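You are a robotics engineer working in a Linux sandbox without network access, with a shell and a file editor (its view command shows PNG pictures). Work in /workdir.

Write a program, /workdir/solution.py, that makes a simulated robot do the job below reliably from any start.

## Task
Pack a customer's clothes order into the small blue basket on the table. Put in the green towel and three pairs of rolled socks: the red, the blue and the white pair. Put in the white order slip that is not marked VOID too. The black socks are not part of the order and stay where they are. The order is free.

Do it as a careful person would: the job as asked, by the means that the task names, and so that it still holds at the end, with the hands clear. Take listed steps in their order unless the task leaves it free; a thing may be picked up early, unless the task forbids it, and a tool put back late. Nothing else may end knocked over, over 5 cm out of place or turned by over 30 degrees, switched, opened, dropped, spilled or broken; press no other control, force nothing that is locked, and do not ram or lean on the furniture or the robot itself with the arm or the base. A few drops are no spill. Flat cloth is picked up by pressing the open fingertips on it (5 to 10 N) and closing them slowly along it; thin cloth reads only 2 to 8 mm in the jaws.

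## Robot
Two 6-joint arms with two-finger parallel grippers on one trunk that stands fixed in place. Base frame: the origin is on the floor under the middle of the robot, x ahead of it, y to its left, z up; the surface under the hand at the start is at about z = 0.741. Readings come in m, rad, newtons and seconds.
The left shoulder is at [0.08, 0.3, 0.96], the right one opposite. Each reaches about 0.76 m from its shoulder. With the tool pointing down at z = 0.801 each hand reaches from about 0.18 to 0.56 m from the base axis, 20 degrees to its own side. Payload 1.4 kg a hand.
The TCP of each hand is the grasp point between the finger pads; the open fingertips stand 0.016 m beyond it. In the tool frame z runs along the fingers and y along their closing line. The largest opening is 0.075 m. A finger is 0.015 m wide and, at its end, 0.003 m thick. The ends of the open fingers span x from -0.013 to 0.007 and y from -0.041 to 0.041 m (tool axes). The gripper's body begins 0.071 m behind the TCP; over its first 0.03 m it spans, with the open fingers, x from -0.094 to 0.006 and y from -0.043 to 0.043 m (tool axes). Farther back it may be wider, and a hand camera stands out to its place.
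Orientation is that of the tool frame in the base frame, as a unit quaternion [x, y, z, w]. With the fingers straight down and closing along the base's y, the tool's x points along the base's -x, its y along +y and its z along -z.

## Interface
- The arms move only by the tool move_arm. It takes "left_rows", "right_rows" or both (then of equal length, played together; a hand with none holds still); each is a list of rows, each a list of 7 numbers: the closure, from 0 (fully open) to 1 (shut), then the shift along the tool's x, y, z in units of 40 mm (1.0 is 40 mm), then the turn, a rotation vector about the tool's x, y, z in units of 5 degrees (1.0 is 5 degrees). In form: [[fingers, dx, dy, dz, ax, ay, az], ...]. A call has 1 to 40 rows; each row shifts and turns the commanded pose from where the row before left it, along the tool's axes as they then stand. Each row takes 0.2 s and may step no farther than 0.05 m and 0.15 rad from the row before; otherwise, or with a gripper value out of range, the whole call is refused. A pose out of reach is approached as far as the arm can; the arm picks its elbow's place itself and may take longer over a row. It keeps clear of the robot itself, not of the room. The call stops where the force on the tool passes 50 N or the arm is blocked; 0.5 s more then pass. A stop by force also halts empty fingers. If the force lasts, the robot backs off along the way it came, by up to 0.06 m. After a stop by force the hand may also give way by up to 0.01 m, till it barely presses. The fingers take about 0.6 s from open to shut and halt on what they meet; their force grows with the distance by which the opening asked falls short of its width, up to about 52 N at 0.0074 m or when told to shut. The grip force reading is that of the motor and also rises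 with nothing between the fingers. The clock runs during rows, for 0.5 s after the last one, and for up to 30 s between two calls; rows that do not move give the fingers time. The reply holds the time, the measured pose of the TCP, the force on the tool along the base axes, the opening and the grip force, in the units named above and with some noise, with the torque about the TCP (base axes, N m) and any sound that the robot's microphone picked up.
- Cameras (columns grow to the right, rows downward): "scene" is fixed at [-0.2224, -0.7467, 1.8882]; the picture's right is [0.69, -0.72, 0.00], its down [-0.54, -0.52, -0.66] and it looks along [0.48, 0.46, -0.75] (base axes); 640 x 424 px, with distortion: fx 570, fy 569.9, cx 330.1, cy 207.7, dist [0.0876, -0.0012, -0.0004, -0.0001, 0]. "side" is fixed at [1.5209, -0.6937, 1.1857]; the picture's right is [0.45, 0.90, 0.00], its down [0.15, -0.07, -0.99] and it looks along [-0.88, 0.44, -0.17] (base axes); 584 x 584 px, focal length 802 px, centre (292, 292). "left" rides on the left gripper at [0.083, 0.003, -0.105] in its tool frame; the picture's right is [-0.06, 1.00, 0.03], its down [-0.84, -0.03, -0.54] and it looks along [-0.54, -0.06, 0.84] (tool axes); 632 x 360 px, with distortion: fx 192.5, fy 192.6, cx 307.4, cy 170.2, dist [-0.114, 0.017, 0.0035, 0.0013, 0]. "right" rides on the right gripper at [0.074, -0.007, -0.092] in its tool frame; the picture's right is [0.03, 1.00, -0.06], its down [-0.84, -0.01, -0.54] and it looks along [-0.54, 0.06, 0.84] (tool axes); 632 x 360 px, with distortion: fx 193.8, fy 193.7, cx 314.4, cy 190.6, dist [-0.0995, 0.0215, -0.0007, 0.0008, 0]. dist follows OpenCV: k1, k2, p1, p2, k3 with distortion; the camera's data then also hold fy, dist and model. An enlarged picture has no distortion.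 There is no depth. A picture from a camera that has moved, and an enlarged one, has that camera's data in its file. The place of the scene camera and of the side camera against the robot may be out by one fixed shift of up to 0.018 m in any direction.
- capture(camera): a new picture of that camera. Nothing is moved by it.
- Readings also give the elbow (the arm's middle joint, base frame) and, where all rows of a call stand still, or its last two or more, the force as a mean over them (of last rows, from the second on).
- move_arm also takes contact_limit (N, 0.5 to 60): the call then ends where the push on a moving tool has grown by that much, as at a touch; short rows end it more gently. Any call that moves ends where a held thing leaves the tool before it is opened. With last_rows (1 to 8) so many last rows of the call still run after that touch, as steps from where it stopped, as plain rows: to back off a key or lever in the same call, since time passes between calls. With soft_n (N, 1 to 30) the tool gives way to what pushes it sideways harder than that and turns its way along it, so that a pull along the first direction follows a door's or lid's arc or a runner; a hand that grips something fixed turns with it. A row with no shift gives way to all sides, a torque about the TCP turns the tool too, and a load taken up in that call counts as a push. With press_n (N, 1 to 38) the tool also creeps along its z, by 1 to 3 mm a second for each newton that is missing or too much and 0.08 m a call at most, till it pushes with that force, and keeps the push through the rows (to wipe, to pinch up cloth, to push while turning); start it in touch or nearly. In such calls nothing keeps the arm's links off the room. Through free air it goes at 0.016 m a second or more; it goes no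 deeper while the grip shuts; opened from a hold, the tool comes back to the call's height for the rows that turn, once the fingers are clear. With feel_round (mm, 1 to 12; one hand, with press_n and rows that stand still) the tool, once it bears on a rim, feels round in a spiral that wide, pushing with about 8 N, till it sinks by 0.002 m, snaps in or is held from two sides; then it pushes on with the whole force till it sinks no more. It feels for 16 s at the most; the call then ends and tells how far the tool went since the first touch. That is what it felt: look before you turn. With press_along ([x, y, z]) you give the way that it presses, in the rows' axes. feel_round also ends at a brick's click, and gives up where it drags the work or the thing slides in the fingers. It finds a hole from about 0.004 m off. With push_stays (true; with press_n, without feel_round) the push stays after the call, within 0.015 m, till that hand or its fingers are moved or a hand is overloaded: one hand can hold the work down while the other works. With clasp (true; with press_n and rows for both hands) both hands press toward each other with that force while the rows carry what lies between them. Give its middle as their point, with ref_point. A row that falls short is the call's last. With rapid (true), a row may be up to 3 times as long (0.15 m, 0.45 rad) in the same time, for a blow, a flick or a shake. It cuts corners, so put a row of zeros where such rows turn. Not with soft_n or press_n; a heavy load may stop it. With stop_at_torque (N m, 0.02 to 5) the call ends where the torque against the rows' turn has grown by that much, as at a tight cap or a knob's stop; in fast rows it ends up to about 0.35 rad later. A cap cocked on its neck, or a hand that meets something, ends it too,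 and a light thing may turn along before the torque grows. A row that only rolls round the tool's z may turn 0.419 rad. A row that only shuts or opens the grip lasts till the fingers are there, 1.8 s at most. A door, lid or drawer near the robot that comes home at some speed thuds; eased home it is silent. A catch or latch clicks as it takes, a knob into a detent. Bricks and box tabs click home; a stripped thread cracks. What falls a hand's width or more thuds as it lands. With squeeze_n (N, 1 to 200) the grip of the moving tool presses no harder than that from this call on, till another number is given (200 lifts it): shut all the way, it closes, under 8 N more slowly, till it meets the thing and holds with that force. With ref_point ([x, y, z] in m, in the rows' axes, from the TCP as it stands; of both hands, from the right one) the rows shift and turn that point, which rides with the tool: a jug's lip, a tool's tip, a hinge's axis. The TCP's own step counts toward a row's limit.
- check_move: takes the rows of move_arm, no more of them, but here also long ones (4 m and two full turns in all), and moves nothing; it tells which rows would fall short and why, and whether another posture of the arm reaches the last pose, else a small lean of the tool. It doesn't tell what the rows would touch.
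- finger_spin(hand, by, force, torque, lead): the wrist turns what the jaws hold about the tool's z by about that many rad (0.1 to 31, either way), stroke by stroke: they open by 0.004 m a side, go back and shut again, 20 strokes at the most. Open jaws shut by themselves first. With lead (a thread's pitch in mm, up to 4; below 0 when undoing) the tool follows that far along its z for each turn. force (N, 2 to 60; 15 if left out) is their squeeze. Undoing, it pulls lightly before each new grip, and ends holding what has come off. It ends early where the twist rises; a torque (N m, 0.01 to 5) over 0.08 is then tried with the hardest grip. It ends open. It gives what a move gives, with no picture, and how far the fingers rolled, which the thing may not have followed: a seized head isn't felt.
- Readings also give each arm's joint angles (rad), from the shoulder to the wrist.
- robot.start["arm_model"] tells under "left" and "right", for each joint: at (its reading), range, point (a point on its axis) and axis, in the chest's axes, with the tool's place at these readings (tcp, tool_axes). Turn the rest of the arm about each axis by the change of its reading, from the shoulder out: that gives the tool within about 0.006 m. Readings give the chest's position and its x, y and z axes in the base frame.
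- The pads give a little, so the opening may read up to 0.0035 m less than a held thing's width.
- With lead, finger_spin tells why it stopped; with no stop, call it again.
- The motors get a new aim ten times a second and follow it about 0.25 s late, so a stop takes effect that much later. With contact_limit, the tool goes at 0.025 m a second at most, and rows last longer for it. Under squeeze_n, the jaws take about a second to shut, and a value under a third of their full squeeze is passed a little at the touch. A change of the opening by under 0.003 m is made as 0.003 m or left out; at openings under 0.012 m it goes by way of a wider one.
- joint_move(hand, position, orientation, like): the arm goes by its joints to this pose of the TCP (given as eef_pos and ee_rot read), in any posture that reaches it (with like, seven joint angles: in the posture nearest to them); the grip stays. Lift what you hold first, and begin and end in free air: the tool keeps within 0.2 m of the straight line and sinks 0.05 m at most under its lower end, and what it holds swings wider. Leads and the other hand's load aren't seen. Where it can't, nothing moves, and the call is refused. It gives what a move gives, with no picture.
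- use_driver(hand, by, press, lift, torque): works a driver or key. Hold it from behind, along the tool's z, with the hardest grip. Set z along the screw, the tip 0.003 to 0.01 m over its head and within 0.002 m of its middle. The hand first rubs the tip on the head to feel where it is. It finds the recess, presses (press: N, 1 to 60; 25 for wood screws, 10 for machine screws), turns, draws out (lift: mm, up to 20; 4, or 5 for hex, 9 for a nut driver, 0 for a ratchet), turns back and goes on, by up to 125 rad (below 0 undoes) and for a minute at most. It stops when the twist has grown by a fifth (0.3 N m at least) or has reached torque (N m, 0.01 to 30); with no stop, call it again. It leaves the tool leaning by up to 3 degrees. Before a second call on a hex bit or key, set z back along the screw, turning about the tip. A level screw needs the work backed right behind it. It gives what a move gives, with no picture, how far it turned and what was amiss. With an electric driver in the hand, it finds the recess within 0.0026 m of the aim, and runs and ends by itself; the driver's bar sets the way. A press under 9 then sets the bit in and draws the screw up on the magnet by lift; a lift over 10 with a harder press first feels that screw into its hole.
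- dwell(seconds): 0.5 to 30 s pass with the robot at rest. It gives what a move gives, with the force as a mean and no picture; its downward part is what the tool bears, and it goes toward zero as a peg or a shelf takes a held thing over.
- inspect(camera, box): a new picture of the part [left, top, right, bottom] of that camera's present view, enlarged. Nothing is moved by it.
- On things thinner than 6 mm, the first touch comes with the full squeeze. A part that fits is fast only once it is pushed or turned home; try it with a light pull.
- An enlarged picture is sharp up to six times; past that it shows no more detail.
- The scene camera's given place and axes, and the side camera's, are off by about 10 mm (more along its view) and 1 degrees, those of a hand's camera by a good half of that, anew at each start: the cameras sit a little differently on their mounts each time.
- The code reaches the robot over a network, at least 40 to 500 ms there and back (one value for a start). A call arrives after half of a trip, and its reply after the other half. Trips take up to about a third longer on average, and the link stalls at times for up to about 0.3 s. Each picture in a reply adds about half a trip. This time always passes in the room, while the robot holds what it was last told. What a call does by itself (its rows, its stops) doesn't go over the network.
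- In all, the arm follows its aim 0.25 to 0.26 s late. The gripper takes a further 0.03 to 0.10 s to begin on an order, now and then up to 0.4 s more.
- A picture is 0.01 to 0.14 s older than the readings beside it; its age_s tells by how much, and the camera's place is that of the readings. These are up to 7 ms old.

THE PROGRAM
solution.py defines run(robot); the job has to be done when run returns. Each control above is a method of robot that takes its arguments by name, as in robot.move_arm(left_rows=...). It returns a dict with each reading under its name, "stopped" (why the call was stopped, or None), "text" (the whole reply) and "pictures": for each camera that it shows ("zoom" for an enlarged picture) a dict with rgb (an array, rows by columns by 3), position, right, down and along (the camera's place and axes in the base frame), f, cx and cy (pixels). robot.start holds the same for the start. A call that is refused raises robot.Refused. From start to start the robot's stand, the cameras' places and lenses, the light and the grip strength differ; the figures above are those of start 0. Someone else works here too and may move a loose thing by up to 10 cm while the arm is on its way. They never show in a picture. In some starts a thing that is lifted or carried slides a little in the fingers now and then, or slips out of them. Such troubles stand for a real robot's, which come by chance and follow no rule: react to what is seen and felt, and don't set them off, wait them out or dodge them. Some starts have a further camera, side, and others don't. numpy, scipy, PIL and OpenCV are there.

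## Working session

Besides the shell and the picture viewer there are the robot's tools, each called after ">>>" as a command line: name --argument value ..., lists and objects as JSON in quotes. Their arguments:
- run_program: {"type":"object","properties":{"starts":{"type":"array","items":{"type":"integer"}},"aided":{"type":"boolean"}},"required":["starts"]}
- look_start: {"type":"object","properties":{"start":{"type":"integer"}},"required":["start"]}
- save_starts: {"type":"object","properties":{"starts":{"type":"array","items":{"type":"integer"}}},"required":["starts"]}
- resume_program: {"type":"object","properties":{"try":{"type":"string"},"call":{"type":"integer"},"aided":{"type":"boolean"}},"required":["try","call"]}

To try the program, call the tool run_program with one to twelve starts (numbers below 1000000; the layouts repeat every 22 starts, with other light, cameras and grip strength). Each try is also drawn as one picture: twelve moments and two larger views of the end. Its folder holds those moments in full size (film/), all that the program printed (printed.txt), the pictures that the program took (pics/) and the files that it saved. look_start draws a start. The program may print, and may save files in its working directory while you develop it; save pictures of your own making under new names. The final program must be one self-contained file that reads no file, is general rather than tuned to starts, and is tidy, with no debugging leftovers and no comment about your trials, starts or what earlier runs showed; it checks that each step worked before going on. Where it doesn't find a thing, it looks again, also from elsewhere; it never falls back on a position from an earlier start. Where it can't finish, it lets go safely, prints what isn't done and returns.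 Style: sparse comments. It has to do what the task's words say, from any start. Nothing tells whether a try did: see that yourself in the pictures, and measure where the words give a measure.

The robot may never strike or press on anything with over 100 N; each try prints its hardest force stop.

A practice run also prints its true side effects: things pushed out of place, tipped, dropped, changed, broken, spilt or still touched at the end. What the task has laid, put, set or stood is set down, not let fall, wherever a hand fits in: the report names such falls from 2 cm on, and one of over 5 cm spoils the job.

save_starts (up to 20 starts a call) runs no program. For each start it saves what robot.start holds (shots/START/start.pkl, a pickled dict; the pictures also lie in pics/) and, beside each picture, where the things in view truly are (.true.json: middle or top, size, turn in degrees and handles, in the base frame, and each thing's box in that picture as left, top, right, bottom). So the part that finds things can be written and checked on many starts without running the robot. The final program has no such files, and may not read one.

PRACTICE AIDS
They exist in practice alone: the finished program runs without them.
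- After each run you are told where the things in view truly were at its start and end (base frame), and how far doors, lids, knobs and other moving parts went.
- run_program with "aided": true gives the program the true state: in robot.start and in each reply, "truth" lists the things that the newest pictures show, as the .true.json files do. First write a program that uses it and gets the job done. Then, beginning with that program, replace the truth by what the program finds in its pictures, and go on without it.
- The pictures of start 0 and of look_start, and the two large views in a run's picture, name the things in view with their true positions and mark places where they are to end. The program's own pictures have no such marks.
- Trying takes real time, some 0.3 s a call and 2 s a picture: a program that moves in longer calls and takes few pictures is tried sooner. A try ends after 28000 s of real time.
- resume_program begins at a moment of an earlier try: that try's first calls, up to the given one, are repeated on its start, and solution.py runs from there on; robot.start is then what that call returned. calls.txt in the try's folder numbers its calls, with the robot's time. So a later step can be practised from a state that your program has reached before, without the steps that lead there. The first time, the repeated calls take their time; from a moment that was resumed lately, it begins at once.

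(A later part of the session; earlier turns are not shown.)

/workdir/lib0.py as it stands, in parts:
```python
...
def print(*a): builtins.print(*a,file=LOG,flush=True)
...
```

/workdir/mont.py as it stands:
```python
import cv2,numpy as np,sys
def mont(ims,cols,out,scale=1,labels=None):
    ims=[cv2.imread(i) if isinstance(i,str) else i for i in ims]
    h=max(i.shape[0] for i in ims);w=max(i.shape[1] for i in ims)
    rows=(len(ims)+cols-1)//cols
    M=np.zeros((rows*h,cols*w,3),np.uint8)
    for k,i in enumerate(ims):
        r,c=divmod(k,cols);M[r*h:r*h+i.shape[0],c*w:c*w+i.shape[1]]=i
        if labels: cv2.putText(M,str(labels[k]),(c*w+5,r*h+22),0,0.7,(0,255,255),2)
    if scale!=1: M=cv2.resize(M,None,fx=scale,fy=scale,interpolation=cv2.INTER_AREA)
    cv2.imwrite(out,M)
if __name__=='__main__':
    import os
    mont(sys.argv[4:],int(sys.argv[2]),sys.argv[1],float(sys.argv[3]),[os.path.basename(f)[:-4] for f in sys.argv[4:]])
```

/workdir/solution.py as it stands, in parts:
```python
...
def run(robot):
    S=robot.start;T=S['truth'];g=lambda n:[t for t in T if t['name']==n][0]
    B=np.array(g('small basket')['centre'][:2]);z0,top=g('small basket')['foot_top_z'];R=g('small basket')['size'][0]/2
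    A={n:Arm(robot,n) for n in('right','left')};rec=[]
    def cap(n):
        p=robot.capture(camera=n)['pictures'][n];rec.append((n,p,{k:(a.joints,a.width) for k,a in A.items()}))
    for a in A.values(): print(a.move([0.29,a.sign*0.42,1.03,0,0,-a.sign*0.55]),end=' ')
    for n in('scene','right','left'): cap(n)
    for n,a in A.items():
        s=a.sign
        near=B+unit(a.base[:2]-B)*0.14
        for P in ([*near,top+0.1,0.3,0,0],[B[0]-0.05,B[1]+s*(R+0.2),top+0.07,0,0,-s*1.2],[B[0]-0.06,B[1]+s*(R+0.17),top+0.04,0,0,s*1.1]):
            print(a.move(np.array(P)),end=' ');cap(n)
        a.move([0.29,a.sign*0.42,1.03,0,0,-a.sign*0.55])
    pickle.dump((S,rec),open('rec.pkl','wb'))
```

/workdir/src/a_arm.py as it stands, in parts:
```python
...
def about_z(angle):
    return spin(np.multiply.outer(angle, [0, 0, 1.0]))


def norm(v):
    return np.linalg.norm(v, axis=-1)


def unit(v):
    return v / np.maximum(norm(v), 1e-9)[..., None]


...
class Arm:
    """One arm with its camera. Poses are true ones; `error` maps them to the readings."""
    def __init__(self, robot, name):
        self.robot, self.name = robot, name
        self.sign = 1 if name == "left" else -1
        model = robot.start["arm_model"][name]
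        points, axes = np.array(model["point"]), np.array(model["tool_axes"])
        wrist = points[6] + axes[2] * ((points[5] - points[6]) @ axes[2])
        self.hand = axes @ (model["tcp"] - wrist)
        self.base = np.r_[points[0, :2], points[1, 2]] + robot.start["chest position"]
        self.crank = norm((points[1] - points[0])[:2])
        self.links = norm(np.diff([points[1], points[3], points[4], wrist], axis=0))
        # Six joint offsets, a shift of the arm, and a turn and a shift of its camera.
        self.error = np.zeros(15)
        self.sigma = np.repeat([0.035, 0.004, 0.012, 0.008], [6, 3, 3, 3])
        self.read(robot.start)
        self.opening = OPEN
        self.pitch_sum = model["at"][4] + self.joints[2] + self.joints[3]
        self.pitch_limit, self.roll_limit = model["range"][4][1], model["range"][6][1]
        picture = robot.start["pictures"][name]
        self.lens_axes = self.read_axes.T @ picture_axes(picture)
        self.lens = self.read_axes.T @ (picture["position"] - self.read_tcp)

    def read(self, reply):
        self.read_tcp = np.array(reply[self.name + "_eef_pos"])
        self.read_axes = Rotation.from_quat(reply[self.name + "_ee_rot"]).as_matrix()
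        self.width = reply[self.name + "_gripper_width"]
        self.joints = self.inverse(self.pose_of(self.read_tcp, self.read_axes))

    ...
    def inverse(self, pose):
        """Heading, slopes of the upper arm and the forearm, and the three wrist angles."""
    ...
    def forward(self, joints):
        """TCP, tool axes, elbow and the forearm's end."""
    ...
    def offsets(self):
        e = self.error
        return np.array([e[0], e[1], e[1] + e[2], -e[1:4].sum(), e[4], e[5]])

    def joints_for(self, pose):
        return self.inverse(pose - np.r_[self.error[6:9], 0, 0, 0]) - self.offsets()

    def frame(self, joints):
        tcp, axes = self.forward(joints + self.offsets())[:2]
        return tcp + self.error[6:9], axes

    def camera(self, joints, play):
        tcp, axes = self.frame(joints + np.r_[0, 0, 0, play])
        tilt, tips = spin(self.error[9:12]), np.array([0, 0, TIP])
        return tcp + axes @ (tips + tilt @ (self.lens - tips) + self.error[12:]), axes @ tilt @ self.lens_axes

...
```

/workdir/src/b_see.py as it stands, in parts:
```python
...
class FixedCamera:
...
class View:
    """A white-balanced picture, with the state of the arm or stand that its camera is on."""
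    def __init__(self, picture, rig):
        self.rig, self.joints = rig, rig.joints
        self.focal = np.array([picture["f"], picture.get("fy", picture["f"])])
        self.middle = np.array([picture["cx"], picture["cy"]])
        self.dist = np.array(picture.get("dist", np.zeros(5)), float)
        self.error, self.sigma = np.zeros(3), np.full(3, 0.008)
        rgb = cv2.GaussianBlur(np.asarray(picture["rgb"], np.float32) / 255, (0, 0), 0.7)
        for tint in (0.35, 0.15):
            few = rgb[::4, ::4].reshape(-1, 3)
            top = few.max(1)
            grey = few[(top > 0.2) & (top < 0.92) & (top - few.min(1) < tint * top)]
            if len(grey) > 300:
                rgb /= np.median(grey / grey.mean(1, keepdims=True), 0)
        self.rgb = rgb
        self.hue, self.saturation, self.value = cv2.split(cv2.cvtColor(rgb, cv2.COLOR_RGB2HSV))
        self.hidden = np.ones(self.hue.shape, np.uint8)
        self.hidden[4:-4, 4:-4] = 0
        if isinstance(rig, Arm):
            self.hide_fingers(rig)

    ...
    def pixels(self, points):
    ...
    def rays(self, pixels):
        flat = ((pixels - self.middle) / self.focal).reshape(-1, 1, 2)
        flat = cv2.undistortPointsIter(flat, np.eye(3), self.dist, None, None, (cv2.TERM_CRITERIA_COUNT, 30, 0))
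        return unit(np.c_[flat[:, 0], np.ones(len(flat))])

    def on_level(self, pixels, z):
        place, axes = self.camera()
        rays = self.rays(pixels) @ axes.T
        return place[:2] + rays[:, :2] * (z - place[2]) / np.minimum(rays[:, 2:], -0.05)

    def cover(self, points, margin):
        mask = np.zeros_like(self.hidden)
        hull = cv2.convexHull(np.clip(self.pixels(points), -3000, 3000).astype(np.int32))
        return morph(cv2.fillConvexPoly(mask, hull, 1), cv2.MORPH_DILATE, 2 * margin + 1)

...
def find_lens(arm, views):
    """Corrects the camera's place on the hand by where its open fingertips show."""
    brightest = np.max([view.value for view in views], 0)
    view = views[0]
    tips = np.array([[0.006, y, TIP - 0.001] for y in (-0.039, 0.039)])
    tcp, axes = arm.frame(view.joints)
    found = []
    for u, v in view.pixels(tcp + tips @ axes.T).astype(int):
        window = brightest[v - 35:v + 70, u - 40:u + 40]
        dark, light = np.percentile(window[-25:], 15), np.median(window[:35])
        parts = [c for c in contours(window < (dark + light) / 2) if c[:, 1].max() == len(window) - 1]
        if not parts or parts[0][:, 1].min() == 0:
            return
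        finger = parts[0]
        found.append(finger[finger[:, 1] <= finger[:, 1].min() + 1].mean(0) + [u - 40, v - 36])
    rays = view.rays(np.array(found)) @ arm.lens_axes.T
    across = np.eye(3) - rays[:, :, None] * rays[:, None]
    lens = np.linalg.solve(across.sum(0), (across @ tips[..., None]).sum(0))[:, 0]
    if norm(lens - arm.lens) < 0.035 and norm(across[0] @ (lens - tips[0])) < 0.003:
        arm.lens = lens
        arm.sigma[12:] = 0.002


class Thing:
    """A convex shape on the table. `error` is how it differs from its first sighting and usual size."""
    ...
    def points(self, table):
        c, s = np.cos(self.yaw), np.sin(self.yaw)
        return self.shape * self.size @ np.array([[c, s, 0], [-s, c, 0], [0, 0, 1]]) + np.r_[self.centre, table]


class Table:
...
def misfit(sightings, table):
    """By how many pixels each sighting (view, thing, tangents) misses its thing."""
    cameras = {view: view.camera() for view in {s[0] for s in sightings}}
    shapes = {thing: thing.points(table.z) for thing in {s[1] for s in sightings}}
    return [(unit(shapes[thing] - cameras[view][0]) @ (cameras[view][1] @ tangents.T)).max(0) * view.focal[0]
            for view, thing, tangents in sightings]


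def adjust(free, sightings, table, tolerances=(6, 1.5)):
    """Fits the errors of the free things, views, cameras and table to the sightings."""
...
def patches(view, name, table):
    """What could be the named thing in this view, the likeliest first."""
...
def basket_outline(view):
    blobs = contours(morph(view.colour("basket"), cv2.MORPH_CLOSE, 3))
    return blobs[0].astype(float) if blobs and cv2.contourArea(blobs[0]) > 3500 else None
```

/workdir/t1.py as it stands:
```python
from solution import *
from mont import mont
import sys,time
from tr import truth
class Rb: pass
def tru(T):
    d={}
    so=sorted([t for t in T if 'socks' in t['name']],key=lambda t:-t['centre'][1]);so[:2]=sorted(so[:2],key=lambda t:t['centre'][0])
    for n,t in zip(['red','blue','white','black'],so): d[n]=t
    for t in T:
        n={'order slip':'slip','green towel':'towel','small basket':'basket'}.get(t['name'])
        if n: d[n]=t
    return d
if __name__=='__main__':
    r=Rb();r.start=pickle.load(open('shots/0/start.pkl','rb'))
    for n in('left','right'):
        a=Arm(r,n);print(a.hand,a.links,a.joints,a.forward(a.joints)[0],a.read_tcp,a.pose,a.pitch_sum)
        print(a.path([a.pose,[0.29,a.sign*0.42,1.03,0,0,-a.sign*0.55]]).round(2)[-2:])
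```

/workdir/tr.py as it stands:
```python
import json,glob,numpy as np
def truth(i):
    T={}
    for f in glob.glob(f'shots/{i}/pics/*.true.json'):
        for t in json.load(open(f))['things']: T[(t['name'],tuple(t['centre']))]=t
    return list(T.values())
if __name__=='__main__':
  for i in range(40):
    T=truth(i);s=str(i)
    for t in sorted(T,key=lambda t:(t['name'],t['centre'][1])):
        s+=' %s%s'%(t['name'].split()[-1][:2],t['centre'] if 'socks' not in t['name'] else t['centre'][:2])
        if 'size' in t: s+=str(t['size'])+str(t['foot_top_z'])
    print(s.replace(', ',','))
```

```bash
cd /workdir
cat > src/c_room.py <<'E'
SOCKS = ("red", "blue", "white")
LOOSE = ("slip", *SOCKS, "black", "towel")


class Unfinished(Exception):
    pass


class Room:
    """What is known of the table and the things on it."""

    def __init__(self, robot):
        self.robot = robot
        self.arms = [Arm(robot, "right"), Arm(robot, "left")]
        self.scene = FixedCamera(robot, "scene")
        self.table = self.basket = None
        self.things, self.views, self.sightings = {}, [], []

    def look(self, rig):
        return View(self.robot.capture(camera=rig.name)["pictures"][rig.name], rig)

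    def basket_sightings(self, views, basket):
        outlines = [(view, basket_outline(view)) for view in views]
        sightings = [(view, basket, view.tangents(outline)) for view, outline in outlines if outline is not None]
        return [s for s in sightings if len(s[2]) >= 6]

    def find_basket(self, views):
        normal, aim = np.diag([0, 0, 0.01]), np.array([0, 0, 0.01 * (self.arms[0].base[2] - 0.15)])
        for view, _, tangents in (seen := self.basket_sightings(views, None)):
            place, axes = view.camera()
            ray = axes @ unit(view.rays(basket_outline(view)).mean(0))
            across = np.eye(3) - np.outer(ray, ray)
            normal, aim = normal + across, aim + across @ place
        if len(seen) < 2:
            return False
        middle = np.linalg.solve(normal, aim)
        self.basket, self.table = Thing("basket", middle[:2]), Table(middle[2] - 0.12)
        sightings = self.basket_sightings(views, self.basket)
        adjust([self.basket, self.table, self.scene, *self.arms], sightings, self.table, (40, 6, 1.5))
        return np.median(abs(np.concatenate(misfit(sightings, self.table)))) < 3

    def candidates(self, view, name):
        """Patches like the named thing that lie in reach and outside the basket."""
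        basket = view.cover(self.basket.points(self.table.z), 0)
        return [patch for patch in patches(view, name, self.table.z)
                if min(norm(patch.centre - arm.base[:2]) for arm in self.arms) < 0.72
                and (name == "towel" or patch.read(basket, patch.rim).mean() < 0.6)]

    def agree(self, views, name):
        """The patches at the place where the views best agree on the named thing."""
        found = [self.candidates(view, name) for view in views]
        groups = [[near[0] for some in found if (near := [p for p in some if norm(p.centre - seed.centre) < 0.08])]
                  for seed in itertools.chain(*found)]
        return sorted(max(groups, key=lambda group: sum(p.score for p in group), default=[]), key=lambda p: -p.score)

    def clear_tangents(self, patch):
        """A patch's tangents, less those where the basket may hide it."""
        view = patch.view
        view.hidden, own = view.hidden | view.cover(self.basket.points(self.table.z), 5), view.hidden
        tangents = patch.tangents()
        view.hidden = own
        return tangents

    def calibrate(self, views):
        """Finds the things in the views and fits them together with the arms' and cameras' errors."""
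        self.views, self.things = views, {}
        self.sightings = self.basket_sightings(views, self.basket)
        for name in LOOSE:
            if found := self.agree(views, name):
                self.things[name] = Thing(name, found[0].centre, found[0].yaw)
                self.sightings += [(patch.view, self.things[name], self.clear_tangents(patch)) for patch in found]
        self.refit()

    def refit(self):
        things = list(dict.fromkeys(s[1] for s in self.sightings))
        adjust([*things, self.table, self.scene, *self.arms, *self.views], self.sightings, self.table)


E
cat > t2.py <<'E'
import pickle,sys,time
exec(''.join(open('src/'+f).read() for f in('a_arm.py','b_see.py','c_room.py')))
exec(open('devdraw.py').read())
from mont import mont
np.set_printoptions(precision=1,suppress=True,linewidth=200)
class Rb: pass
def load(d):
    S,rec=pickle.load(open(d+'/rec.pkl','rb'));r=Rb();r.start=S;room=Room(r)
    rigs={g.name:g for g in(*room.arms,room.scene)}
    def mk(e):
        n,p,st=e
        for k,(j,w) in st.items(): rigs[k].joints,rigs[k].width=j,w
        return View(p,rigs[n])
    for a in room.arms:
        l=a.lens.copy();v0=View(S['pictures'][a.name],a);find_lens(a,[v0]+[mk(e) for e in rec[:3] if e[0]==a.name]);print(a.name,'lens',1000*l,1000*a.lens,end=' ')
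    print()
    return S,room,[mk(e) for e in rec]
if __name__=='__main__':
  for d in sys.argv[1:]:
    t=time.time();S,room,V=load(d);T=tru(S['truth']);z0=T['basket']['foot_top_z'][0]
    ok=room.find_basket(V[:3]);print(d,ok,'dz %.0f'%(1000*(room.table.z-z0)),end=' ')
    room.calibrate(V[:3]);print('%.0f'%(1000*(room.table.z-z0)),list(room.things),end=' ')
    room.calibrate(V);print('%.0f'%(1000*(room.table.z-z0)),'time %.0f'%(time.time()-t))
    report(room,T)
    mont([draw(room,v) for v in V],3,'v/a.png')
E
cat > devdraw.py <<'E'
def tru(T):
    d={}
    so=sorted([t for t in T if 'socks' in t['name']],key=lambda t:-t['centre'][1]);so[:2]=sorted(so[:2],key=lambda t:t['centre'][0])
    for n,t in zip(['red','blue','white','black'],so): d[n]=t
    for t in T:
        n={'order slip':'slip','green towel':'towel','small basket':'basket'}.get(t['name'])
        if n: d[n]=t
    return d
def report(room,T,print=print):
    M=misfit(room.sightings,room.table);s=''
    for n,t in [('basket',room.basket),*room.things.items()]:
        m=[x for x,g in zip(M,room.sightings) if g[1] is t]
        s+=' %s%s n%d e%.1f'%(n,(1000*(t.centre-(T[n]['centre'][:2] if n in T else 0))).round().astype(int),len(m),np.median(abs(np.concatenate(m))))
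    print('  ',s)
    print('   sizes',*[(t.size*[2000,2000,1000]).round().astype(int) for t in(room.basket,*room.things.values())],T['basket']['size'][1:] if 'basket' in T else '')
    print('   offs',*[np.degrees(a.error[:6]).round(1) for a in room.arms],'play',np.degrees(np.std([v.error for v in room.views],0)).round(1))
def draw(room,v,sightings=None):
    im=(np.clip(v.rgb[...,::-1],0,1)*255).astype(np.uint8).copy()
    cv2.drawContours(im,cv2.findContours(v.hidden,1,1)[0],-1,(255,0,255),1)
    for g in (room.sightings if sightings is None else sightings):
        if g[0] is v:
            P=g[1].points(room.table.z);px=v.pixels(P)
            cv2.polylines(im,[cv2.convexHull((np.clip(px,-2000,2000)*8).astype(np.int32))],True,(0,255,255),1,cv2.LINE_AA,3)
    return im
E
python3 t2.py runs/007_start{1,3,5,7,8,10,11,13,15,0}
```

```text
right lens [  87.    -3.7 -105. ] [  83.5   -2.9 -104.4] left lens [  82.     7.1 -102.8] [  81.9   -0.1 -102.2] 
runs/007_start1 True dz 7 -7 ['slip', 'red', 'blue', 'white', 'black', 'towel'] -4 time 6
    basket[8 7] n7 e0.3 slip[16  5] n4 e0.2 red[11  2] n4 e0.3 blue[12  5] n3 e0.4 white[12  3] n4 e0.7 black[ 304 -592] n2 e0.4 towel[3 8] n5 e0.5
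   sizes [341 340 188] [116  82   1] [82 70 50] [80 69 50] [78 67 50] [81 69 50] [282 280   9] [0.334, 0.187]
   offs [ 1.  -0.2 -0.9 -2.9 -0.8 -0.5] [ 1.7  1.1 -0.4  1.8  0.5 -1.7] play [0.2 0.3 0.1]
right lens [  83.6   -8.4 -101.3] [ 79.  -11.3 -96.3] left lens [  84.3    4.3 -101.2] [  80.7    6.3 -100.7] 
runs/007_start3 True dz -11 -14 ['slip', 'red', 'blue', 'white', 'black', 'towel'] -2 time 5
    basket[2 2] n6 e0.3 slip[2 0] n4 e0.1 red[ 1 -1] n4 e0.3 blue[3 0] n5 e0.4 white[2 0] n4 e0.6 black[2 0] n3 e0.4 towel[3 1] n4 e0.5
   sizes [364 363 203] [115  81   1] [81 68 50] [81 69 50] [80 70 52] [82 70 50] [282 282   9] [0.358, 0.201]
   offs [ 0.1 -0.1 -0.5 -0.5  0.8  0.5] [ 1.2  0.3 -0.1  0.6 -0.8 -0.7] play [0.1 0.2 0. ]
right lens [  85.7   -8.  -102.6] [  92.8  -13.  -109.1] left lens [  79.7    7.  -104.1] [  82.2   11.2 -111. ] 
runs/007_start5 True dz -1 -11 ['slip', 'red', 'blue', 'white', 'black', 'towel'] -4 time 6
    basket[-1 -4] n6 e0.4 slip[-1 -6] n4 e0.1 red[-3 -6] n5 e0.3 blue[-1 -4] n5 e0.4 white[-4 -4] n6 e1.1 black[ 383 -548] n2 e0.2 towel[ 0 -3] n5 e0.4
   sizes [333 337 184] [113  80   1] [78 66 47] [78 66 47] [76 66 50] [74 64 46] [272 271   9] [0.329, 0.185]
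   offs [ 0.1 -0.3  0.2  0.1 -1.3  2.7] [ 1.2  1.  -0.1  0.7 -2.3  0.8] play [0.2 0.3 0.1]
right lens [  78.6  -10.4 -102.2] [ 68.2  -3.7 -85.6] left lens [ 78.   12.2 -99.3] [ 78.8  12.2 -95.4] 
runs/007_start7 True dz 2 -2 ['slip', 'red', 'blue', 'white', 'black', 'towel'] -0 time 6
    basket[-1 -4] n5 e0.3 slip[-6 -2] n3 e0.2 red[-2 -2] n4 e0.4 blue[-3 -3] n5 e0.4 white[-5  0] n4 e0.5 black[-8  1] n3 e0.4 towel[ 11 -11] n4 e0.4
   sizes [377 378 212] [124  88   1] [86 73 53] [86 73 53] [85 74 56] [88 75 53] [304 304  10] [0.378, 0.212]
   offs [-0.7  0.5 -0.5  0.8  0.6 -0.1] [-0.8 -0.1 -1.2 -2.3  1.3  3.3] play [0.1 0.1 0.1]
right lens [  79.2   -3.  -103.9] [  77.4   -3.5 -105.2] left lens [ 81.1   2.7 -99.3] [  77.5    1.  -106.1] 
runs/007_start8 True dz 3 4 ['slip', 'red', 'blue', 'white', 'black', 'towel'] 3 time 5
    basket[-9  3] n7 e0.4 slip[-8  3] n4 e0.1 red[-10   0] n4 e0.3 blue[-8  2] n4 e0.4 white[-8  2] n4 e0.5 black[-9  1] n1 e0.3 towel[-7 -2] n5 e0.4
   sizes [388 386 214] [128  91   1] [92 78 56] [90 76 56] [88 75 56] [90 76 55] [315 318  10] [0.381, 0.214]
   offs [-0.4 -0.4  0.7  1.9  1.7  1.2] [ 0.5 -0.8  0.5  1.4 -0.5  3. ] play [0.1 0.2 0.1]
right lens [  75.2  -11.8 -100.2] [ 70.7 -12.3 -99. ] left lens [  76.9    6.4 -100.3] [ 69.2   2.9 -90.8] 
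runs/007_start10 True dz -9 -13 ['slip', 'red', 'blue', 'white', 'black', 'towel'] -3 time 5
    basket[14  6] n7 e0.3 slip[17  5] n4 e0.3 red[14  3] n5 e0.3 blue[16  5] n5 e0.3 white[13  6] n6 e0.6 black[ 390 -608] n2 e0.2 towel[12  6] n7 e0.4
   sizes [315 314 174] [112  80   1] [79 67 49] [79 67 48] [78 67 51] [77 65 47] [274 273   9] [0.31, 0.174]
   offs [ 0.5  0.2 -1.4 -3.8  1.9  2.1] [ 1.6  1.5 -1.2  0.3 -1.  -0.8] play [0.2 0.3 0.1]
right lens [  77.1   -3.5 -100. ] [ 74.7  -1.2 -90.3] left lens [ 82.1   4.4 -99.7] [  85.2   10.8 -104.5] 
runs/007_start11 True dz 3 -12 ['slip', 'red', 'blue', 'white', 'black', 'towel'] -5 time 6
    basket[-1 -5] n6 e0.5 slip[-6 -5] n3 e0.2 red[-5 -6] n4 e0.4 blue[-3 -6] n5 e0.4 white[-6 -4] n4 e0.6 black[-6 -6] n2 e0.5 towel[ 3 -5] n6 e0.4
   sizes [341 340 187] [115  81   1] [81 69 50] [82 69 50] [80 68 52] [83 71 50] [280 279   9] [0.334, 0.187]
   offs [-0.7  0.4  0.2  1.   0.3  1.8] [-1.2  0.4 -0.8 -1.2  0.7  0.2] play [0.1 0.3 0.1]
right lens [ 78.   -9.1 -99.1] [ 67.  -11.8 -93.6] left lens [  83.3    5.9 -102.9] [  90.7    7.1 -113.2] 
runs/007_start13 True dz 0 -20 ['slip', 'red', 'blue', 'white', 'black', 'towel'] -7 time 5
    basket[ 3 -8] n7 e0.5 slip[ -1 -13] n3 e0.2 red[ -3 -10] n4 e0.3 blue[  0 -11] n5 e0.4 white[ -6 -11] n5 e0.7 black[ 403 -618] n3 e0.4 towel[ 8 -5] n6 e0.4
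   sizes [345 345 191] [114  81   1] [80 68 48] [79 68 49] [76 66 50] [81 68 49] [277 277   9] [0.336, 0.188]
   offs [-0.3  0.3 -0.2  0.2 -1.9  2.1] [ 0.2  1.3 -1.   0.9  0.7  1.9] play [0.2 0.2 0.1]
right lens [ 83.1  -2.1 -99. ] [ 83.1  -3.6 -95.8] left lens [ 79.2   2.6 -97.9] [ 66.7   0.3 -84. ] 
runs/007_start15 True dz -14 -0 ['slip', 'red', 'blue', 'white', 'black', 'towel'] 2 time 8
    basket[-6  7] n5 e0.5 slip[2 9] n4 e0.1 red[-1  4] n3 e0.3 blue[-1  6] n3 e0.3 white[2 6] n5 e0.7 black[3 7] n3 e0.4 towel[-7  9] n4 e0.4
   sizes [386 388 215] [129  91   1] [90 77 55] [89 77 56] [87 74 56] [92 78 56] [318 320  10] [0.383, 0.215]
   offs [ 0.3 -0.3 -0.4 -0.6  1.7 -0.7] [ 1.2 -0.1  0.5  2.8 -0.6  0.3] play [0.2 0.3 0.1]
right lens [ 73.3  -6.6 -91.9] [  90.6   -8.  -107.4] left lens [  83.2    3.5 -104.2] [ 74.1  -2.  -94.2] 
runs/007_start0 True dz 13 5 ['slip', 'red', 'blue', 'white', 'black', 'towel'] 6 time 5
    basket[17 10] n6 e0.6 slip[32  9] n4 e0.1 red[24  4] n4 e0.4 blue[26  9] n5 e0.3 white[28  5] n5 e0.8 black[31  5] n2 e0.2 towel[7 7] n5 e0.5
   sizes [371 372 203] [130  92   1] [90 76 55] [90 76 55] [86 74 57] [89 76 55] [309 307  10] [0.365, 0.205]
   offs [ 1.4 -0.8 -2.4 -3.9 -1.4  0.9] [ 1.   0.6 -1.9 -0.2  0.1 -1.1] play [0.1 0.3 0.1]
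```

View /workdir/v/a.png

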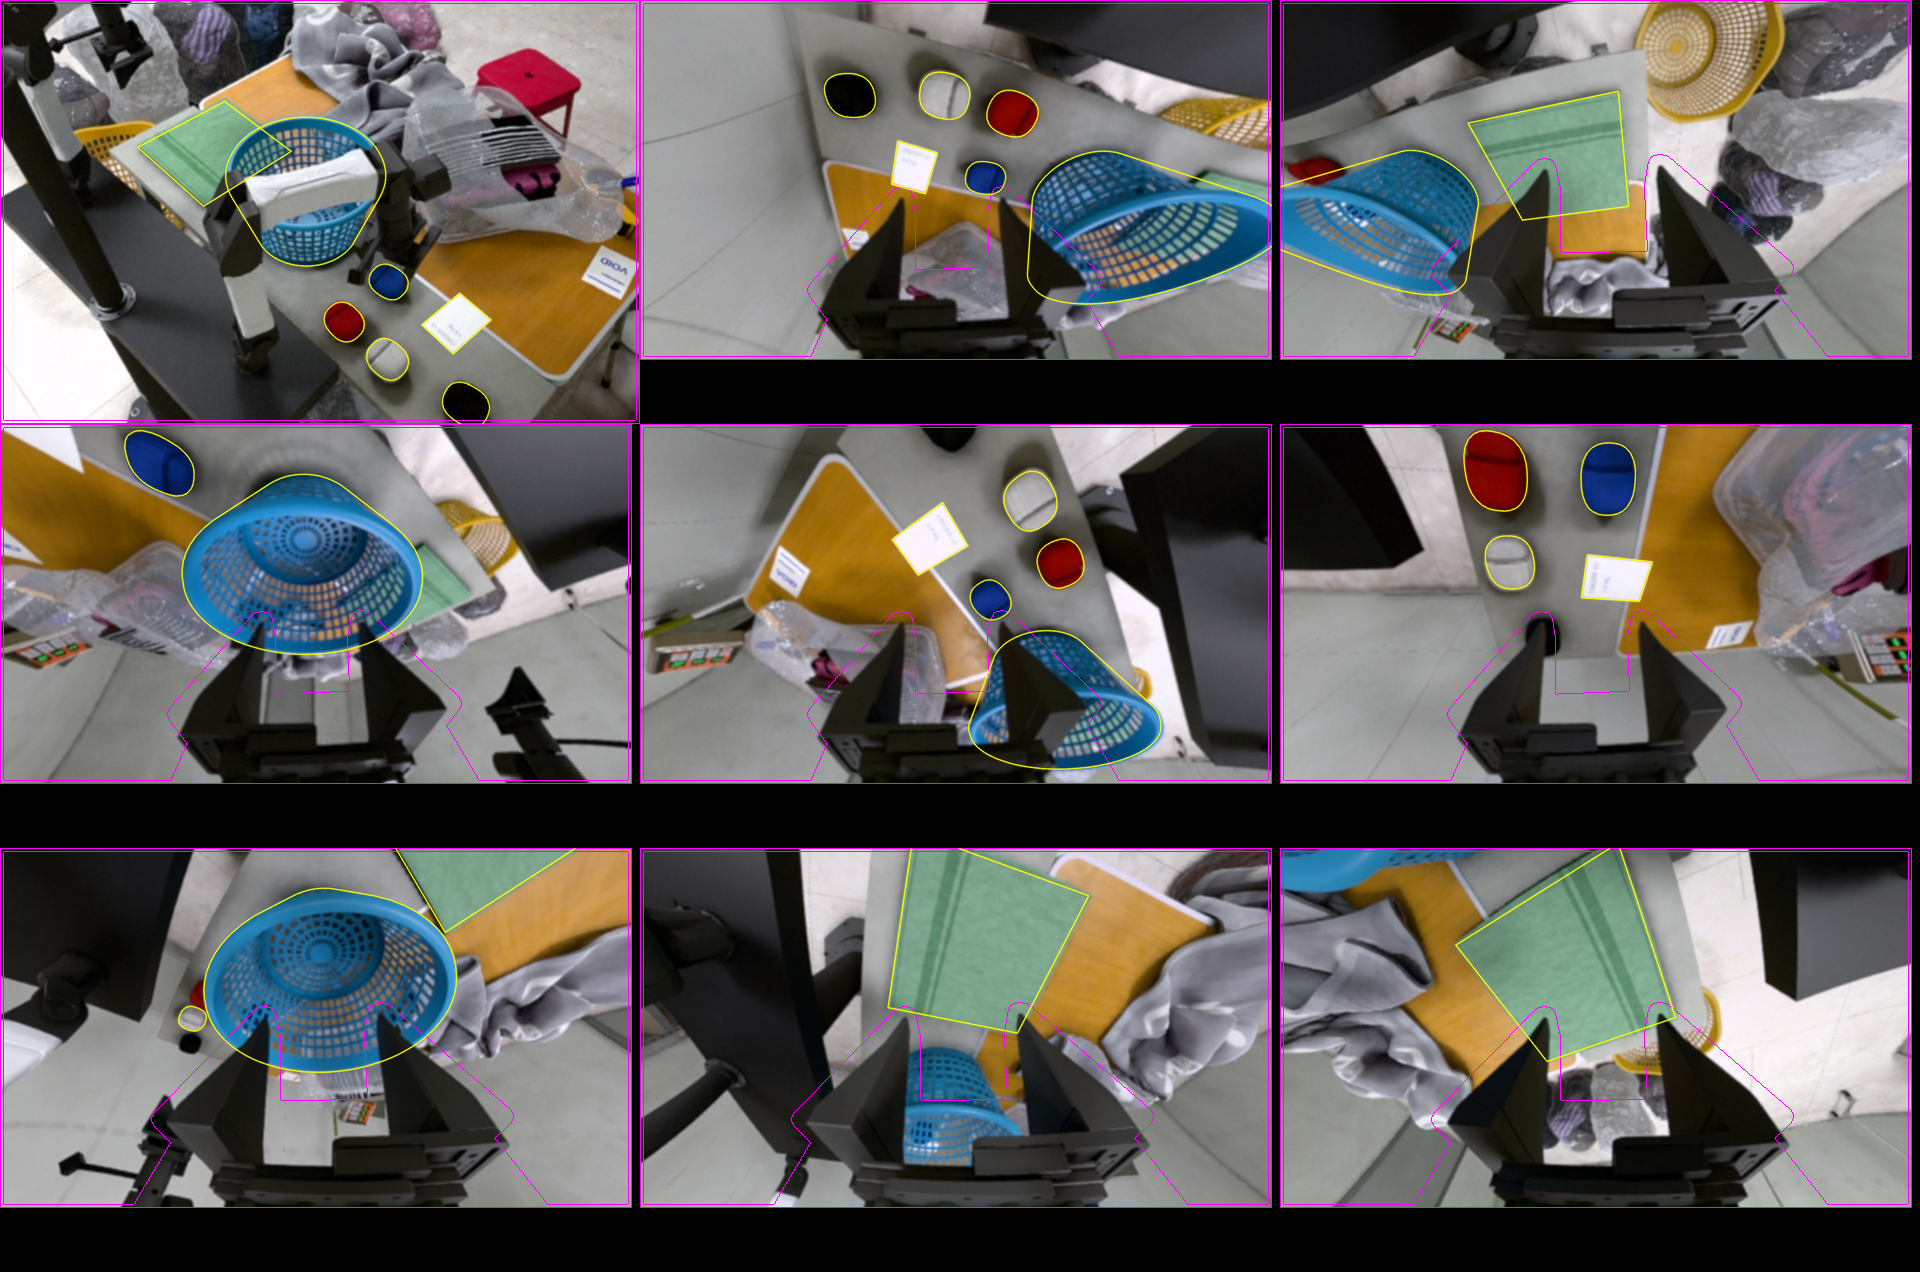

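```bash
cd /workdir; cat > t3.py <<'E'
from t2 import *
for d in sys.argv[1:]:
    import io,contextlib
    with contextlib.redirect_stdout(io.StringIO()): S,room,V=load(d)
    T=tru(S['truth']);z0=T['basket']['foot_top_z'][0]
    room.find_basket(V[:3]);room.calibrate(V[:3]);room.calibrate(V)
    for n,t in [('basket',room.basket),*room.things.items()]:
        if n in T:
            c=np.mean(T[n]['corners'],0) if n=='towel' else T[n]['centre']
            t.error[:2]=t.centre-c[:2];t.first[:2]=c[:2];t.sigma[:2]=0.0007
    room.table.error[0]=room.table.z-z0;room.table.guess=z0;room.table.sigma[0]=0.0005
    for a in room.arms: a.sigma[6:9]=0.02;a.sigma[12:]=0.02
    adjust([room.basket,*room.things.values(),room.table,room.scene,*room.arms,*V],room.sightings,room.table,(30,6,1.5,1))
    print(d)
    for a in room.arms:
        J=np.array([v.joints for v in V if v.rig is a]);dt=1000*(a.frame(J)[0]-a.forward(J)[0])
        print('  j',np.degrees(a.error[:6]),'shift',1000*a.error[6:9],'camrot',np.degrees(a.error[9:12]),'camshift',1000*a.error[12:],'dTCP',dt.mean(0))
E
python3 t3.py runs/007_start{0,1,3,5,7,8,10,11,13,15}
```

```text
runs/007_start0
  j [ 0.3 -0.1 -3.5 -3.3 -1.7  0.3] shift [-27.3   2.8  -8. ] camrot [-0.2 -0.2 -0. ] camshift [ 0.3 -2.6  2.6] dTCP [-5.  -4.8  8.9]
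  j [-0.   2.6 -1.9 -1.7  0.2 -1.7] shift [-5.7 -1.9  5.2] camrot [-0.2 -0.5  0.2] camshift [ 7.9 -4.4 -5.9] dTCP [ 9.1 -2.1 -0.8]
runs/007_start1
  j [ 0.   0.4 -1.7 -2.7 -0.8 -0.7] shift [-18.2   1.6  -4.2] camrot [-0.4 -0.4  0.1] camshift [ 0.2 -1.5 -3.1] dTCP [-1.1 -3.5  1. ]
  j [ 0.7  1.7  0.4  1.   0.7 -1.8] shift [ 9.8 -4.2  4.7] camrot [-0.4 -0.2  0.2] camshift [ 4.1 -2.6 -8.4] dTCP [ 5.2  3.  -5.5]
runs/007_start3
  j [ 0.   0.1 -0.5 -0.7  0.8  0.4] shift [-2.  -0.1 -3.8] camrot [ 0.6 -0.2 -0. ] camshift [ 2.9 -1.2 -6.8] dTCP [ 3.1  1.2 -2.7]
  j [ 0.5  1.2 -0.1  0.2 -0.5 -0.6] shift [5.7 0.8 1.2] camrot [-0.1 -0.3  0.1] camshift [ 4.4  0.  -6.7] dTCP [ 5.5  2.6 -4.7]
runs/007_start5
  j [ 0.2  0.  -0.1  0.2 -1.6  2.5] shift [1.6 5.8 0.3] camrot [ 0.1 -0.3 -0.3] camshift [ 4.4 -2.  -0.9] dTCP [1.4 1.7 0.9]
  j [ 1.3  1.8 -0.  -0.  -2.   0.6] shift [ 5.4 -1.5 -1.1] camrot [-0.3 -0.5 -0.1] camshift [  5.6  -1.4 -12.4] dTCP [  5.2   1.1 -12.6]
runs/007_start7
  j [-0.1  0.9 -0.1  0.1  0.5  0.2] shift [4.2 0.7 3.9] camrot [-0.1 -0.3 -0. ] camshift [ 2.3 -0.3 -5.6] dTCP [ 5.   1.4 -1.2]
  j [ 0.9  0.8 -2.5 -2.6  1.4  2.7] shift [-19.4  -6.3  -1.7] camrot [-0.8 -0.6 -0.3] camshift [ 1.7 -2.4 -2.5] dTCP [-1.1  1.   4.4]
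runs/007_start8
  j [-0.1 -0.3  1.3  1.5  1.5  0.9] shift [11.7 -2.1  0.8] camrot [-0.1 -0.2 -0.1] camshift [ 2.  -0.  -1.9] dTCP [ 1.6  0.  -3.1]
  j [ 0.8  0.1  0.6  0.4 -0.4  2.8] shift [ 9.1 -4.  -3.6] camrot [-0.8 -0.3 -0.3] camshift [ 4.5 -1.4 -9.3] dTCP [ 4.8 -3.4 -7.1]
runs/007_start10
  j [ 0.2  0.5 -2.6 -3.3  2.1  1.9] shift [-22.7  -2.8 -11.5] camrot [ 0.1 -0.6 -0.2] camshift [ 1.4 -3.3 -7.3] dTCP [ 2.5 -1.6 -3.2]
  j [ 0.9  2.4 -0.6 -0.6 -0.7 -0.6] shift [ 0.  -2.5  5.7] camrot [-0.4 -0.1  0.1] camshift [  4.3  -2.4 -10.1] dTCP [ 4.4  1.  -7.4]
runs/007_start11
  j [-0.4  0.5  0.6  0.6 -0.1  1.9] shift [ 8.4  6.2 -2. ] camrot [-0.2 -0.5 -0.2] camshift [ 2.7 -1.5 -9.3] dTCP [ 3.4  3.7 -7.3]
  j [ 0.1  1.2 -1.5 -1.7  0.7 -0.5] shift [-10.1  -4.2   0.8] camrot [-0.7 -0.6  0.1] camshift [ 4.2 -2.2 -5.8] dTCP [ 2.4 -3.5 -0.4]
runs/007_start13
  j [ 0.2  0.5 -0.1 -0.  -2.1  2. ] shift [ 1.2  7.6 -4.7] camrot [ 0.2 -0.7 -0.2] camshift [ 2.4 -1.4 -7.4] dTCP [ 0.8  2.5 -7.2]
  j [ 0.8  2.1 -0.2  0.   1.3  2.2] shift [ 1.8 -5.8  1. ] camrot [-0.5 -0.2 -0.3] camshift [  6.6  -3.  -16.6] dTCP [  2.6   1.7 -11.4]
runs/007_start15
  j [-0.1  0.  -0.7 -0.7  1.3 -1.1] shift [-3.5 -2.2 -1.1] camrot [-0.3 -0.4  0.1] camshift [ 3.2 -1.9 -1.3] dTCP [1.  0.9 1.7]
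  j [ 0.2  0.3  1.3  2.2 -0.4  0.5] shift [17.  -0.6 -5.4] camrot [-0.9 -0.5 -0.1] camshift [  4.8  -1.6 -13.3] dTCP [  4.9  -2.5 -12.4]
```

```bash
cd /workdir; sed -i 's/self.middle = np.array(\[picture\["cx"\], picture\["cy"\]\])/self.middle = np.array([picture["cx"], picture["cy"]]) - 0.5/; s/tips = np.array(\[\[0.006, y, TIP - 0.001\] for y in (-0.039, 0.039)\])/tips = np.array([[0.007, y, TIP - 0.001] for y in (-0.0395, 0.0395)])/' src/b_see.py; cat > t3.py <<'E'
from t2 import *
import t2
def fA(self,joints):
    tcp,axes=self.forward(joints+self.offsets())[:2];return tcp+self.error[6:9],axes
def fB(self,joints):
    return self.forward(joints)[0]+self.error[6:9],self.forward(joints+self.offsets())[1]
def fC(self,joints):
    tcp,axes=self.forward(joints+self.offsets())[:2];return tcp+about_z(joints[...,0])@self.error[6:9],axes
for d in sys.argv[1:]:
  for f in (fA,fB,fC):
    Arm.frame=f
    import io,contextlib
    with contextlib.redirect_stdout(io.StringIO()): S,room,V=load(d)
    T=tru(S['truth']);z0=T['basket']['foot_top_z'][0]
    for a in room.arms: a.sigma[6:9]=0.03
    room.find_basket(V[:3]);room.calibrate(V)
    for n,t in [('basket',room.basket),*room.things.items()]:
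        if n in T:
            c=np.mean(T[n]['corners'],0) if n=='towel' else T[n]['centre']
            t.error[:2]=t.centre-c[:2];t.first[:2]=c[:2];t.sigma[:2]=0.0007
    room.table.error[0]=room.table.z-z0;room.table.guess=z0;room.table.sigma[0]=0.0005
    F=[room.basket,*room.things.values(),room.table,room.scene,*room.arms,*V]
    adjust(F,room.sightings,room.table,(30,6,1.5,1.5))
    m=np.concatenate(misfit(room.sightings,room.table))/1.5
    s='%s %s cost %.1f + %.1f'%(d[-2:],f.__name__,.49*np.log1p(m*m).sum(),sum(((x.error/x.sigma)**2).sum() for x in F))
    for a in room.arms:
        J=np.array([v.joints for v in V if v.rig is a]);dt=1000*(a.frame(J)[0]-a.forward(J)[0])
        s+=' j%s dT%s'%(np.degrees(a.error[:6]),dt.mean(0).round().astype(int))
    print(s)
E
python3 t3.py runs/007_start{0,1,7,8,10,15}
```

```text
t0 fA cost 148.6 + 22.7 j[-0.   0.2 -3.2 -3.7 -1.6  0.6] dT[-3 -6  5] j[-0.6  1.3 -1.6 -0.9  0.2 -1.2] dT[ 6 -4  2]
t0 fB cost 161.9 + 36.3 j[ 1.1 -2.5 -2.5 -2.5 -1.7 -0.2] dT[-7 -8  3] j[ 0.1 -0.7 -0.7 -0.7  0.1 -1.6] dT[ 1 -5 -1]
t0 fC cost 155.3 + 36.6 j[ 1.9  0.3 -2.8 -3.9 -1.9 -1.1] dT[  1 -10   5] j[-0.6  0.6 -1.1 -0.4  0.3 -1.2] dT[ 8 -4  2]
t1 fA cost 62.2 + 15.1 j[-0.1  0.4 -1.8 -2.5 -0.8 -0.6] dT[-1 -4  3] j[-0.1  1.2  0.7  1.4  1.  -1.2] dT[4 2 1]
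t1 fB cost 72.4 + 24.2 j[ 0.6 -1.6 -1.6 -1.6 -0.9 -1.1] dT[-4 -5  2] j[ 0.4  1.2  1.2  1.2  0.6 -1.8] dT[ 7  4 -1]
t1 fC cost 76.6 + 28.2 j[ 0.9  0.8 -1.8 -2.6 -1.3 -1.3] dT[ 3 -5  4] j[ 1.9  1.   0.3  1.2  0.6 -2.8] dT[ 0  4 -1]
t7 fA cost 63.7 + 14.3 j[-0.1  0.9 -0.1  0.2  0.7  0.1] dT[5 0 3] j[ 0.9  0.5 -2.2 -2.5  1.2  2.6] dT[0 1 5]
t7 fB cost 72.2 + 16.6 j[-0.3  0.2  0.2  0.2  0.8  0.3] dT[3 0 2] j[ 1.5 -1.6 -1.6 -1.6  1.7  2.2] dT[-5 -3  4]
t7 fC cost 60.0 + 20.6 j[-0.5  0.8 -0.   0.1  0.7  0.4] dT[3 1 3] j[-0.6  0.2 -1.5 -2.   2.4  4. ] dT[ 6 -4  5]
t8 fA cost 53.2 + 18.7 j[-0.  -0.2  1.3  1.5  1.4  0.7] dT[ 2  1 -3] j[ 0.3 -0.1  0.5  0.9 -0.3  3. ] dT[ 4 -3 -1]
t8 fB cost 58.0 + 21.5 j[-0.4  1.1  1.1  1.1  1.4  1. ] dT[ 4  1 -4] j[ 2.7  0.5  0.5  0.5 -0.5  1. ] dT[ 5 -2 -1]
t8 fC cost 52.0 + 25.4 j[-1.8  0.3  0.4  1.2  1.3  2.2] dT[-3  2 -4] j[ 2.5 -0.5  0.7  1.  -0.6  1.2] dT[ 1 -3 -1]
10 fA cost 53.2 + 26.2 j[ 0.4  0.5 -2.3 -3.3  1.9  1.8] dT[ 3 -3  2] j[ 0.2  1.7 -0.4  0.1 -0.5  0. ] dT[4 0 1]
10 fB cost 60.6 + 29.0 j[ 1.5 -2.  -2.  -2.   1.6  0.7] dT[ 0 -3  2] j[ 1.1  0.4  0.4  0.4 -0.8 -0.9] dT[ 3  1 -1]
10 fC cost 56.7 + 29.6 j[ 1.4  0.8 -2.3 -3.5  1.6  0.8] dT[ 6 -4  1] j[ 1.1  1.7 -0.6  0.1 -0.5 -0.7] dT[3 0 0]
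15 fA cost 62.7 + 17.3 j[-0.4  0.2 -0.7 -0.7  1.5 -0.9] dT[2 0 1] j[-0.  -0.2  1.3  2.7 -0.5  0.6] dT[ 3 -2 -1]
15 fB cost 59.1 + 23.8 j[-0.4 -0.4 -0.4 -0.4  1.5 -0.9] dT[ 1 -1  1] j[ 1.5  1.3  1.3  1.3 -0.9 -0.9] dT[ 5  2 -2]
15 fC cost 63.2 + 25.8 j[ 0.2  0.1 -0.9 -0.4  1.3 -1.3] dT[2 0 2] j[ 2.5  0.8  0.7  1.4 -1.  -1.7] dT[-4 -1 -2]
```

```bash
cd /workdir; python3 - <<'E'
s=open('src/a_arm.py').read()
s=s.replace("self.sigma = np.repeat([0.035, 0.004, 0.012, 0.008], [6, 3, 3, 3])","self.sigma = np.repeat([0.012, 0.035, 0.004, 0.01, 0.008], [2, 4, 3, 3, 3])\n        self.home = self.inverse(np.r_[self.base + [0.34, 0, -0.08], 0, 0, 0])")
s=s.replace('''        e = self.error
        return np.array([e[0], e[1], e[1] + e[2], -e[1:4].sum(), e[4], e[5]])
''','''        """What the joints and the TCP are off by; in the middle of the reach the readings place the TCP well."""
        e = self.error
        angles = np.array([e[0], e[1], e[1] + e[2], -e[1:4].sum(), e[4], e[5]])
        read, turned = self.forward(np.array([self.home, self.home + angles]))[0]
        return angles, e[6:9] + read - turned
''')
s=s.replace('''        return self.inverse(pose - np.r_[self.error[6:9], 0, 0, 0]) - self.offsets()
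''','''        angles, shift = self.offsets()
        return self.inverse(pose - np.r_[shift, 0, 0, 0]) - angles
''')
s=s.replace('''        tcp, axes = self.forward(joints + self.offsets())[:2]
        return tcp + self.error[6:9], axes
''','''        angles, shift = self.offsets()
        tcp, axes = self.forward(joints + angles)[:2]
        return tcp + shift, axes
''')
open('src/a_arm.py','w').write(s)
E
python3 t2.py runs/007_start{1,7,10,13,0} | grep -v lens; python3 - <<'E'
from t2 import *
S,room,V=load('runs/007_start1')
v=View(S['pictures']['scene'],room.scene);print(1000*v.on_level(np.array([[150,160.],[592,133]]),0.893),v.pixels(np.array([[0.14,-.42,.893],[.14,-.42,.83]])))
E
```

```text
runs/007_start1 True dz 7 -6 ['slip', 'red', 'blue', 'white', 'black', 'towel'] 1 time 7
    basket[-1  1] n7 e0.2 slip[0 0] n4 e0.2 red[-1 -4] n4 e1.0 blue[-1 -1] n3 e0.4 white[-1  0] n4 e0.7 black[ 286 -595] n2 e0.5 towel[ 2 -1] n5 e0.5
   sizes [340 338 186] [116  82   1] [79 73 50] [80 68 50] [78 67 49] [81 69 50] [280 279   9] [0.334, 0.187]
   offs [-0.   0.  -1.6 -2.7 -0.8 -0.4] [-0.1  0.4  1.   1.5  0.7 -1.3] play [0.1 0.2 0.1]
runs/007_start7 True dz 6 -2 ['slip', 'red', 'blue', 'white', 'black', 'towel'] -1 time 7
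    basket[-6  1] n5 e0.4 slip[-5  2] n3 e0.2 red[-4 -1] n4 e0.3 blue[-5  1] n5 e0.4 white[-5  1] n4 e0.6 black[-5  2] n3 e0.4 towel[ 0 -4] n4 e0.5
   sizes [380 380 212] [124  88   1] [86 74 53] [86 73 53] [85 74 56] [88 75 54] [306 305  10] [0.378, 0.212]
   offs [-0.1  0.3 -0.1  0.6  0.7  0.2] [ 0.3  0.1 -1.8 -2.3  1.5  3. ] play [0.1 0.1 0.1]
runs/007_start10 True dz -13 -15 ['slip', 'red', 'blue', 'white', 'black', 'towel'] -1 time 7
    basket[-2 -1] n7 e0.4 slip[-4 -4] n4 e0.2 red[-6 -3] n5 e0.3 blue[-4 -3] n5 e0.4 white[-8  0] n6 e0.5 black[ 366 -615] n2 e0.3 towel[ 0 -2] n7 e0.3
   sizes [316 316 174] [113  80   1] [79 67 48] [79 67 48] [77 67 51] [76 65 47] [275 272   9] [0.31, 0.174]
   offs [-0.   0.  -2.5 -3.   1.9  1.9] [-0.1  0.5  0.3  0.4 -0.7 -0. ] play [0.2 0.2 0.1]
runs/007_start13 True dz 9 -8 ['slip', 'red', 'blue', 'white', 'black', 'towel'] 0 time 7
    basket[ 1 -3] n7 e0.5 slip[-1 -5] n3 e0.2 red[-1 -4] n4 e1.0 blue[ 0 -4] n5 e0.4 white[-4 -4] n5 e0.6 black[ 404 -610] n3 e0.4 towel[ 6 -3] n6 e0.4
   sizes [344 343 188] [114  80   1] [76 70 48] [78 67 48] [75 65 49] [80 68 49] [275 275   9] [0.336, 0.188]
   offs [-0.1  0.1 -0.1  0.2 -2.1  2.1] [-0.   0.4  0.2  0.8  0.9  2.3] play [0.2 0.3 0.1]
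runs/007_start0 True dz 7 -4 ['slip', 'red', 'blue', 'white', 'black', 'towel'] 1 time 7
    basket[-5  4] n6 e0.6 slip[1 3] n4 e0.1 red[-3  1] n4 e0.4 blue[-2  3] n5 e0.3 white[-1  3] n5 e0.7 black[-2  2] n2 e0.3 towel[-9  0] n5 e0.6
   sizes [371 372 203] [129  92   1] [89 76 54] [89 76 55] [85 74 56] [89 76 55] [308 306  10] [0.365, 0.205]
   offs [ 0.  -0.2 -3.1 -4.  -1.4  1. ] [-0.   0.4 -1.2 -0.3  0.3 -1.2] play [0.1 0.2 0.1]
right lens [  87.    -3.7 -105. ] [  85.8   -3.3 -105.6] left lens [  82.     7.1 -102.8] [  84.1   -0.4 -103.5] 
[[ 141.9 -420.7]
 [ 177.2  427.9]] [[150.5 159.4]
 [156.7 188.1]]
```

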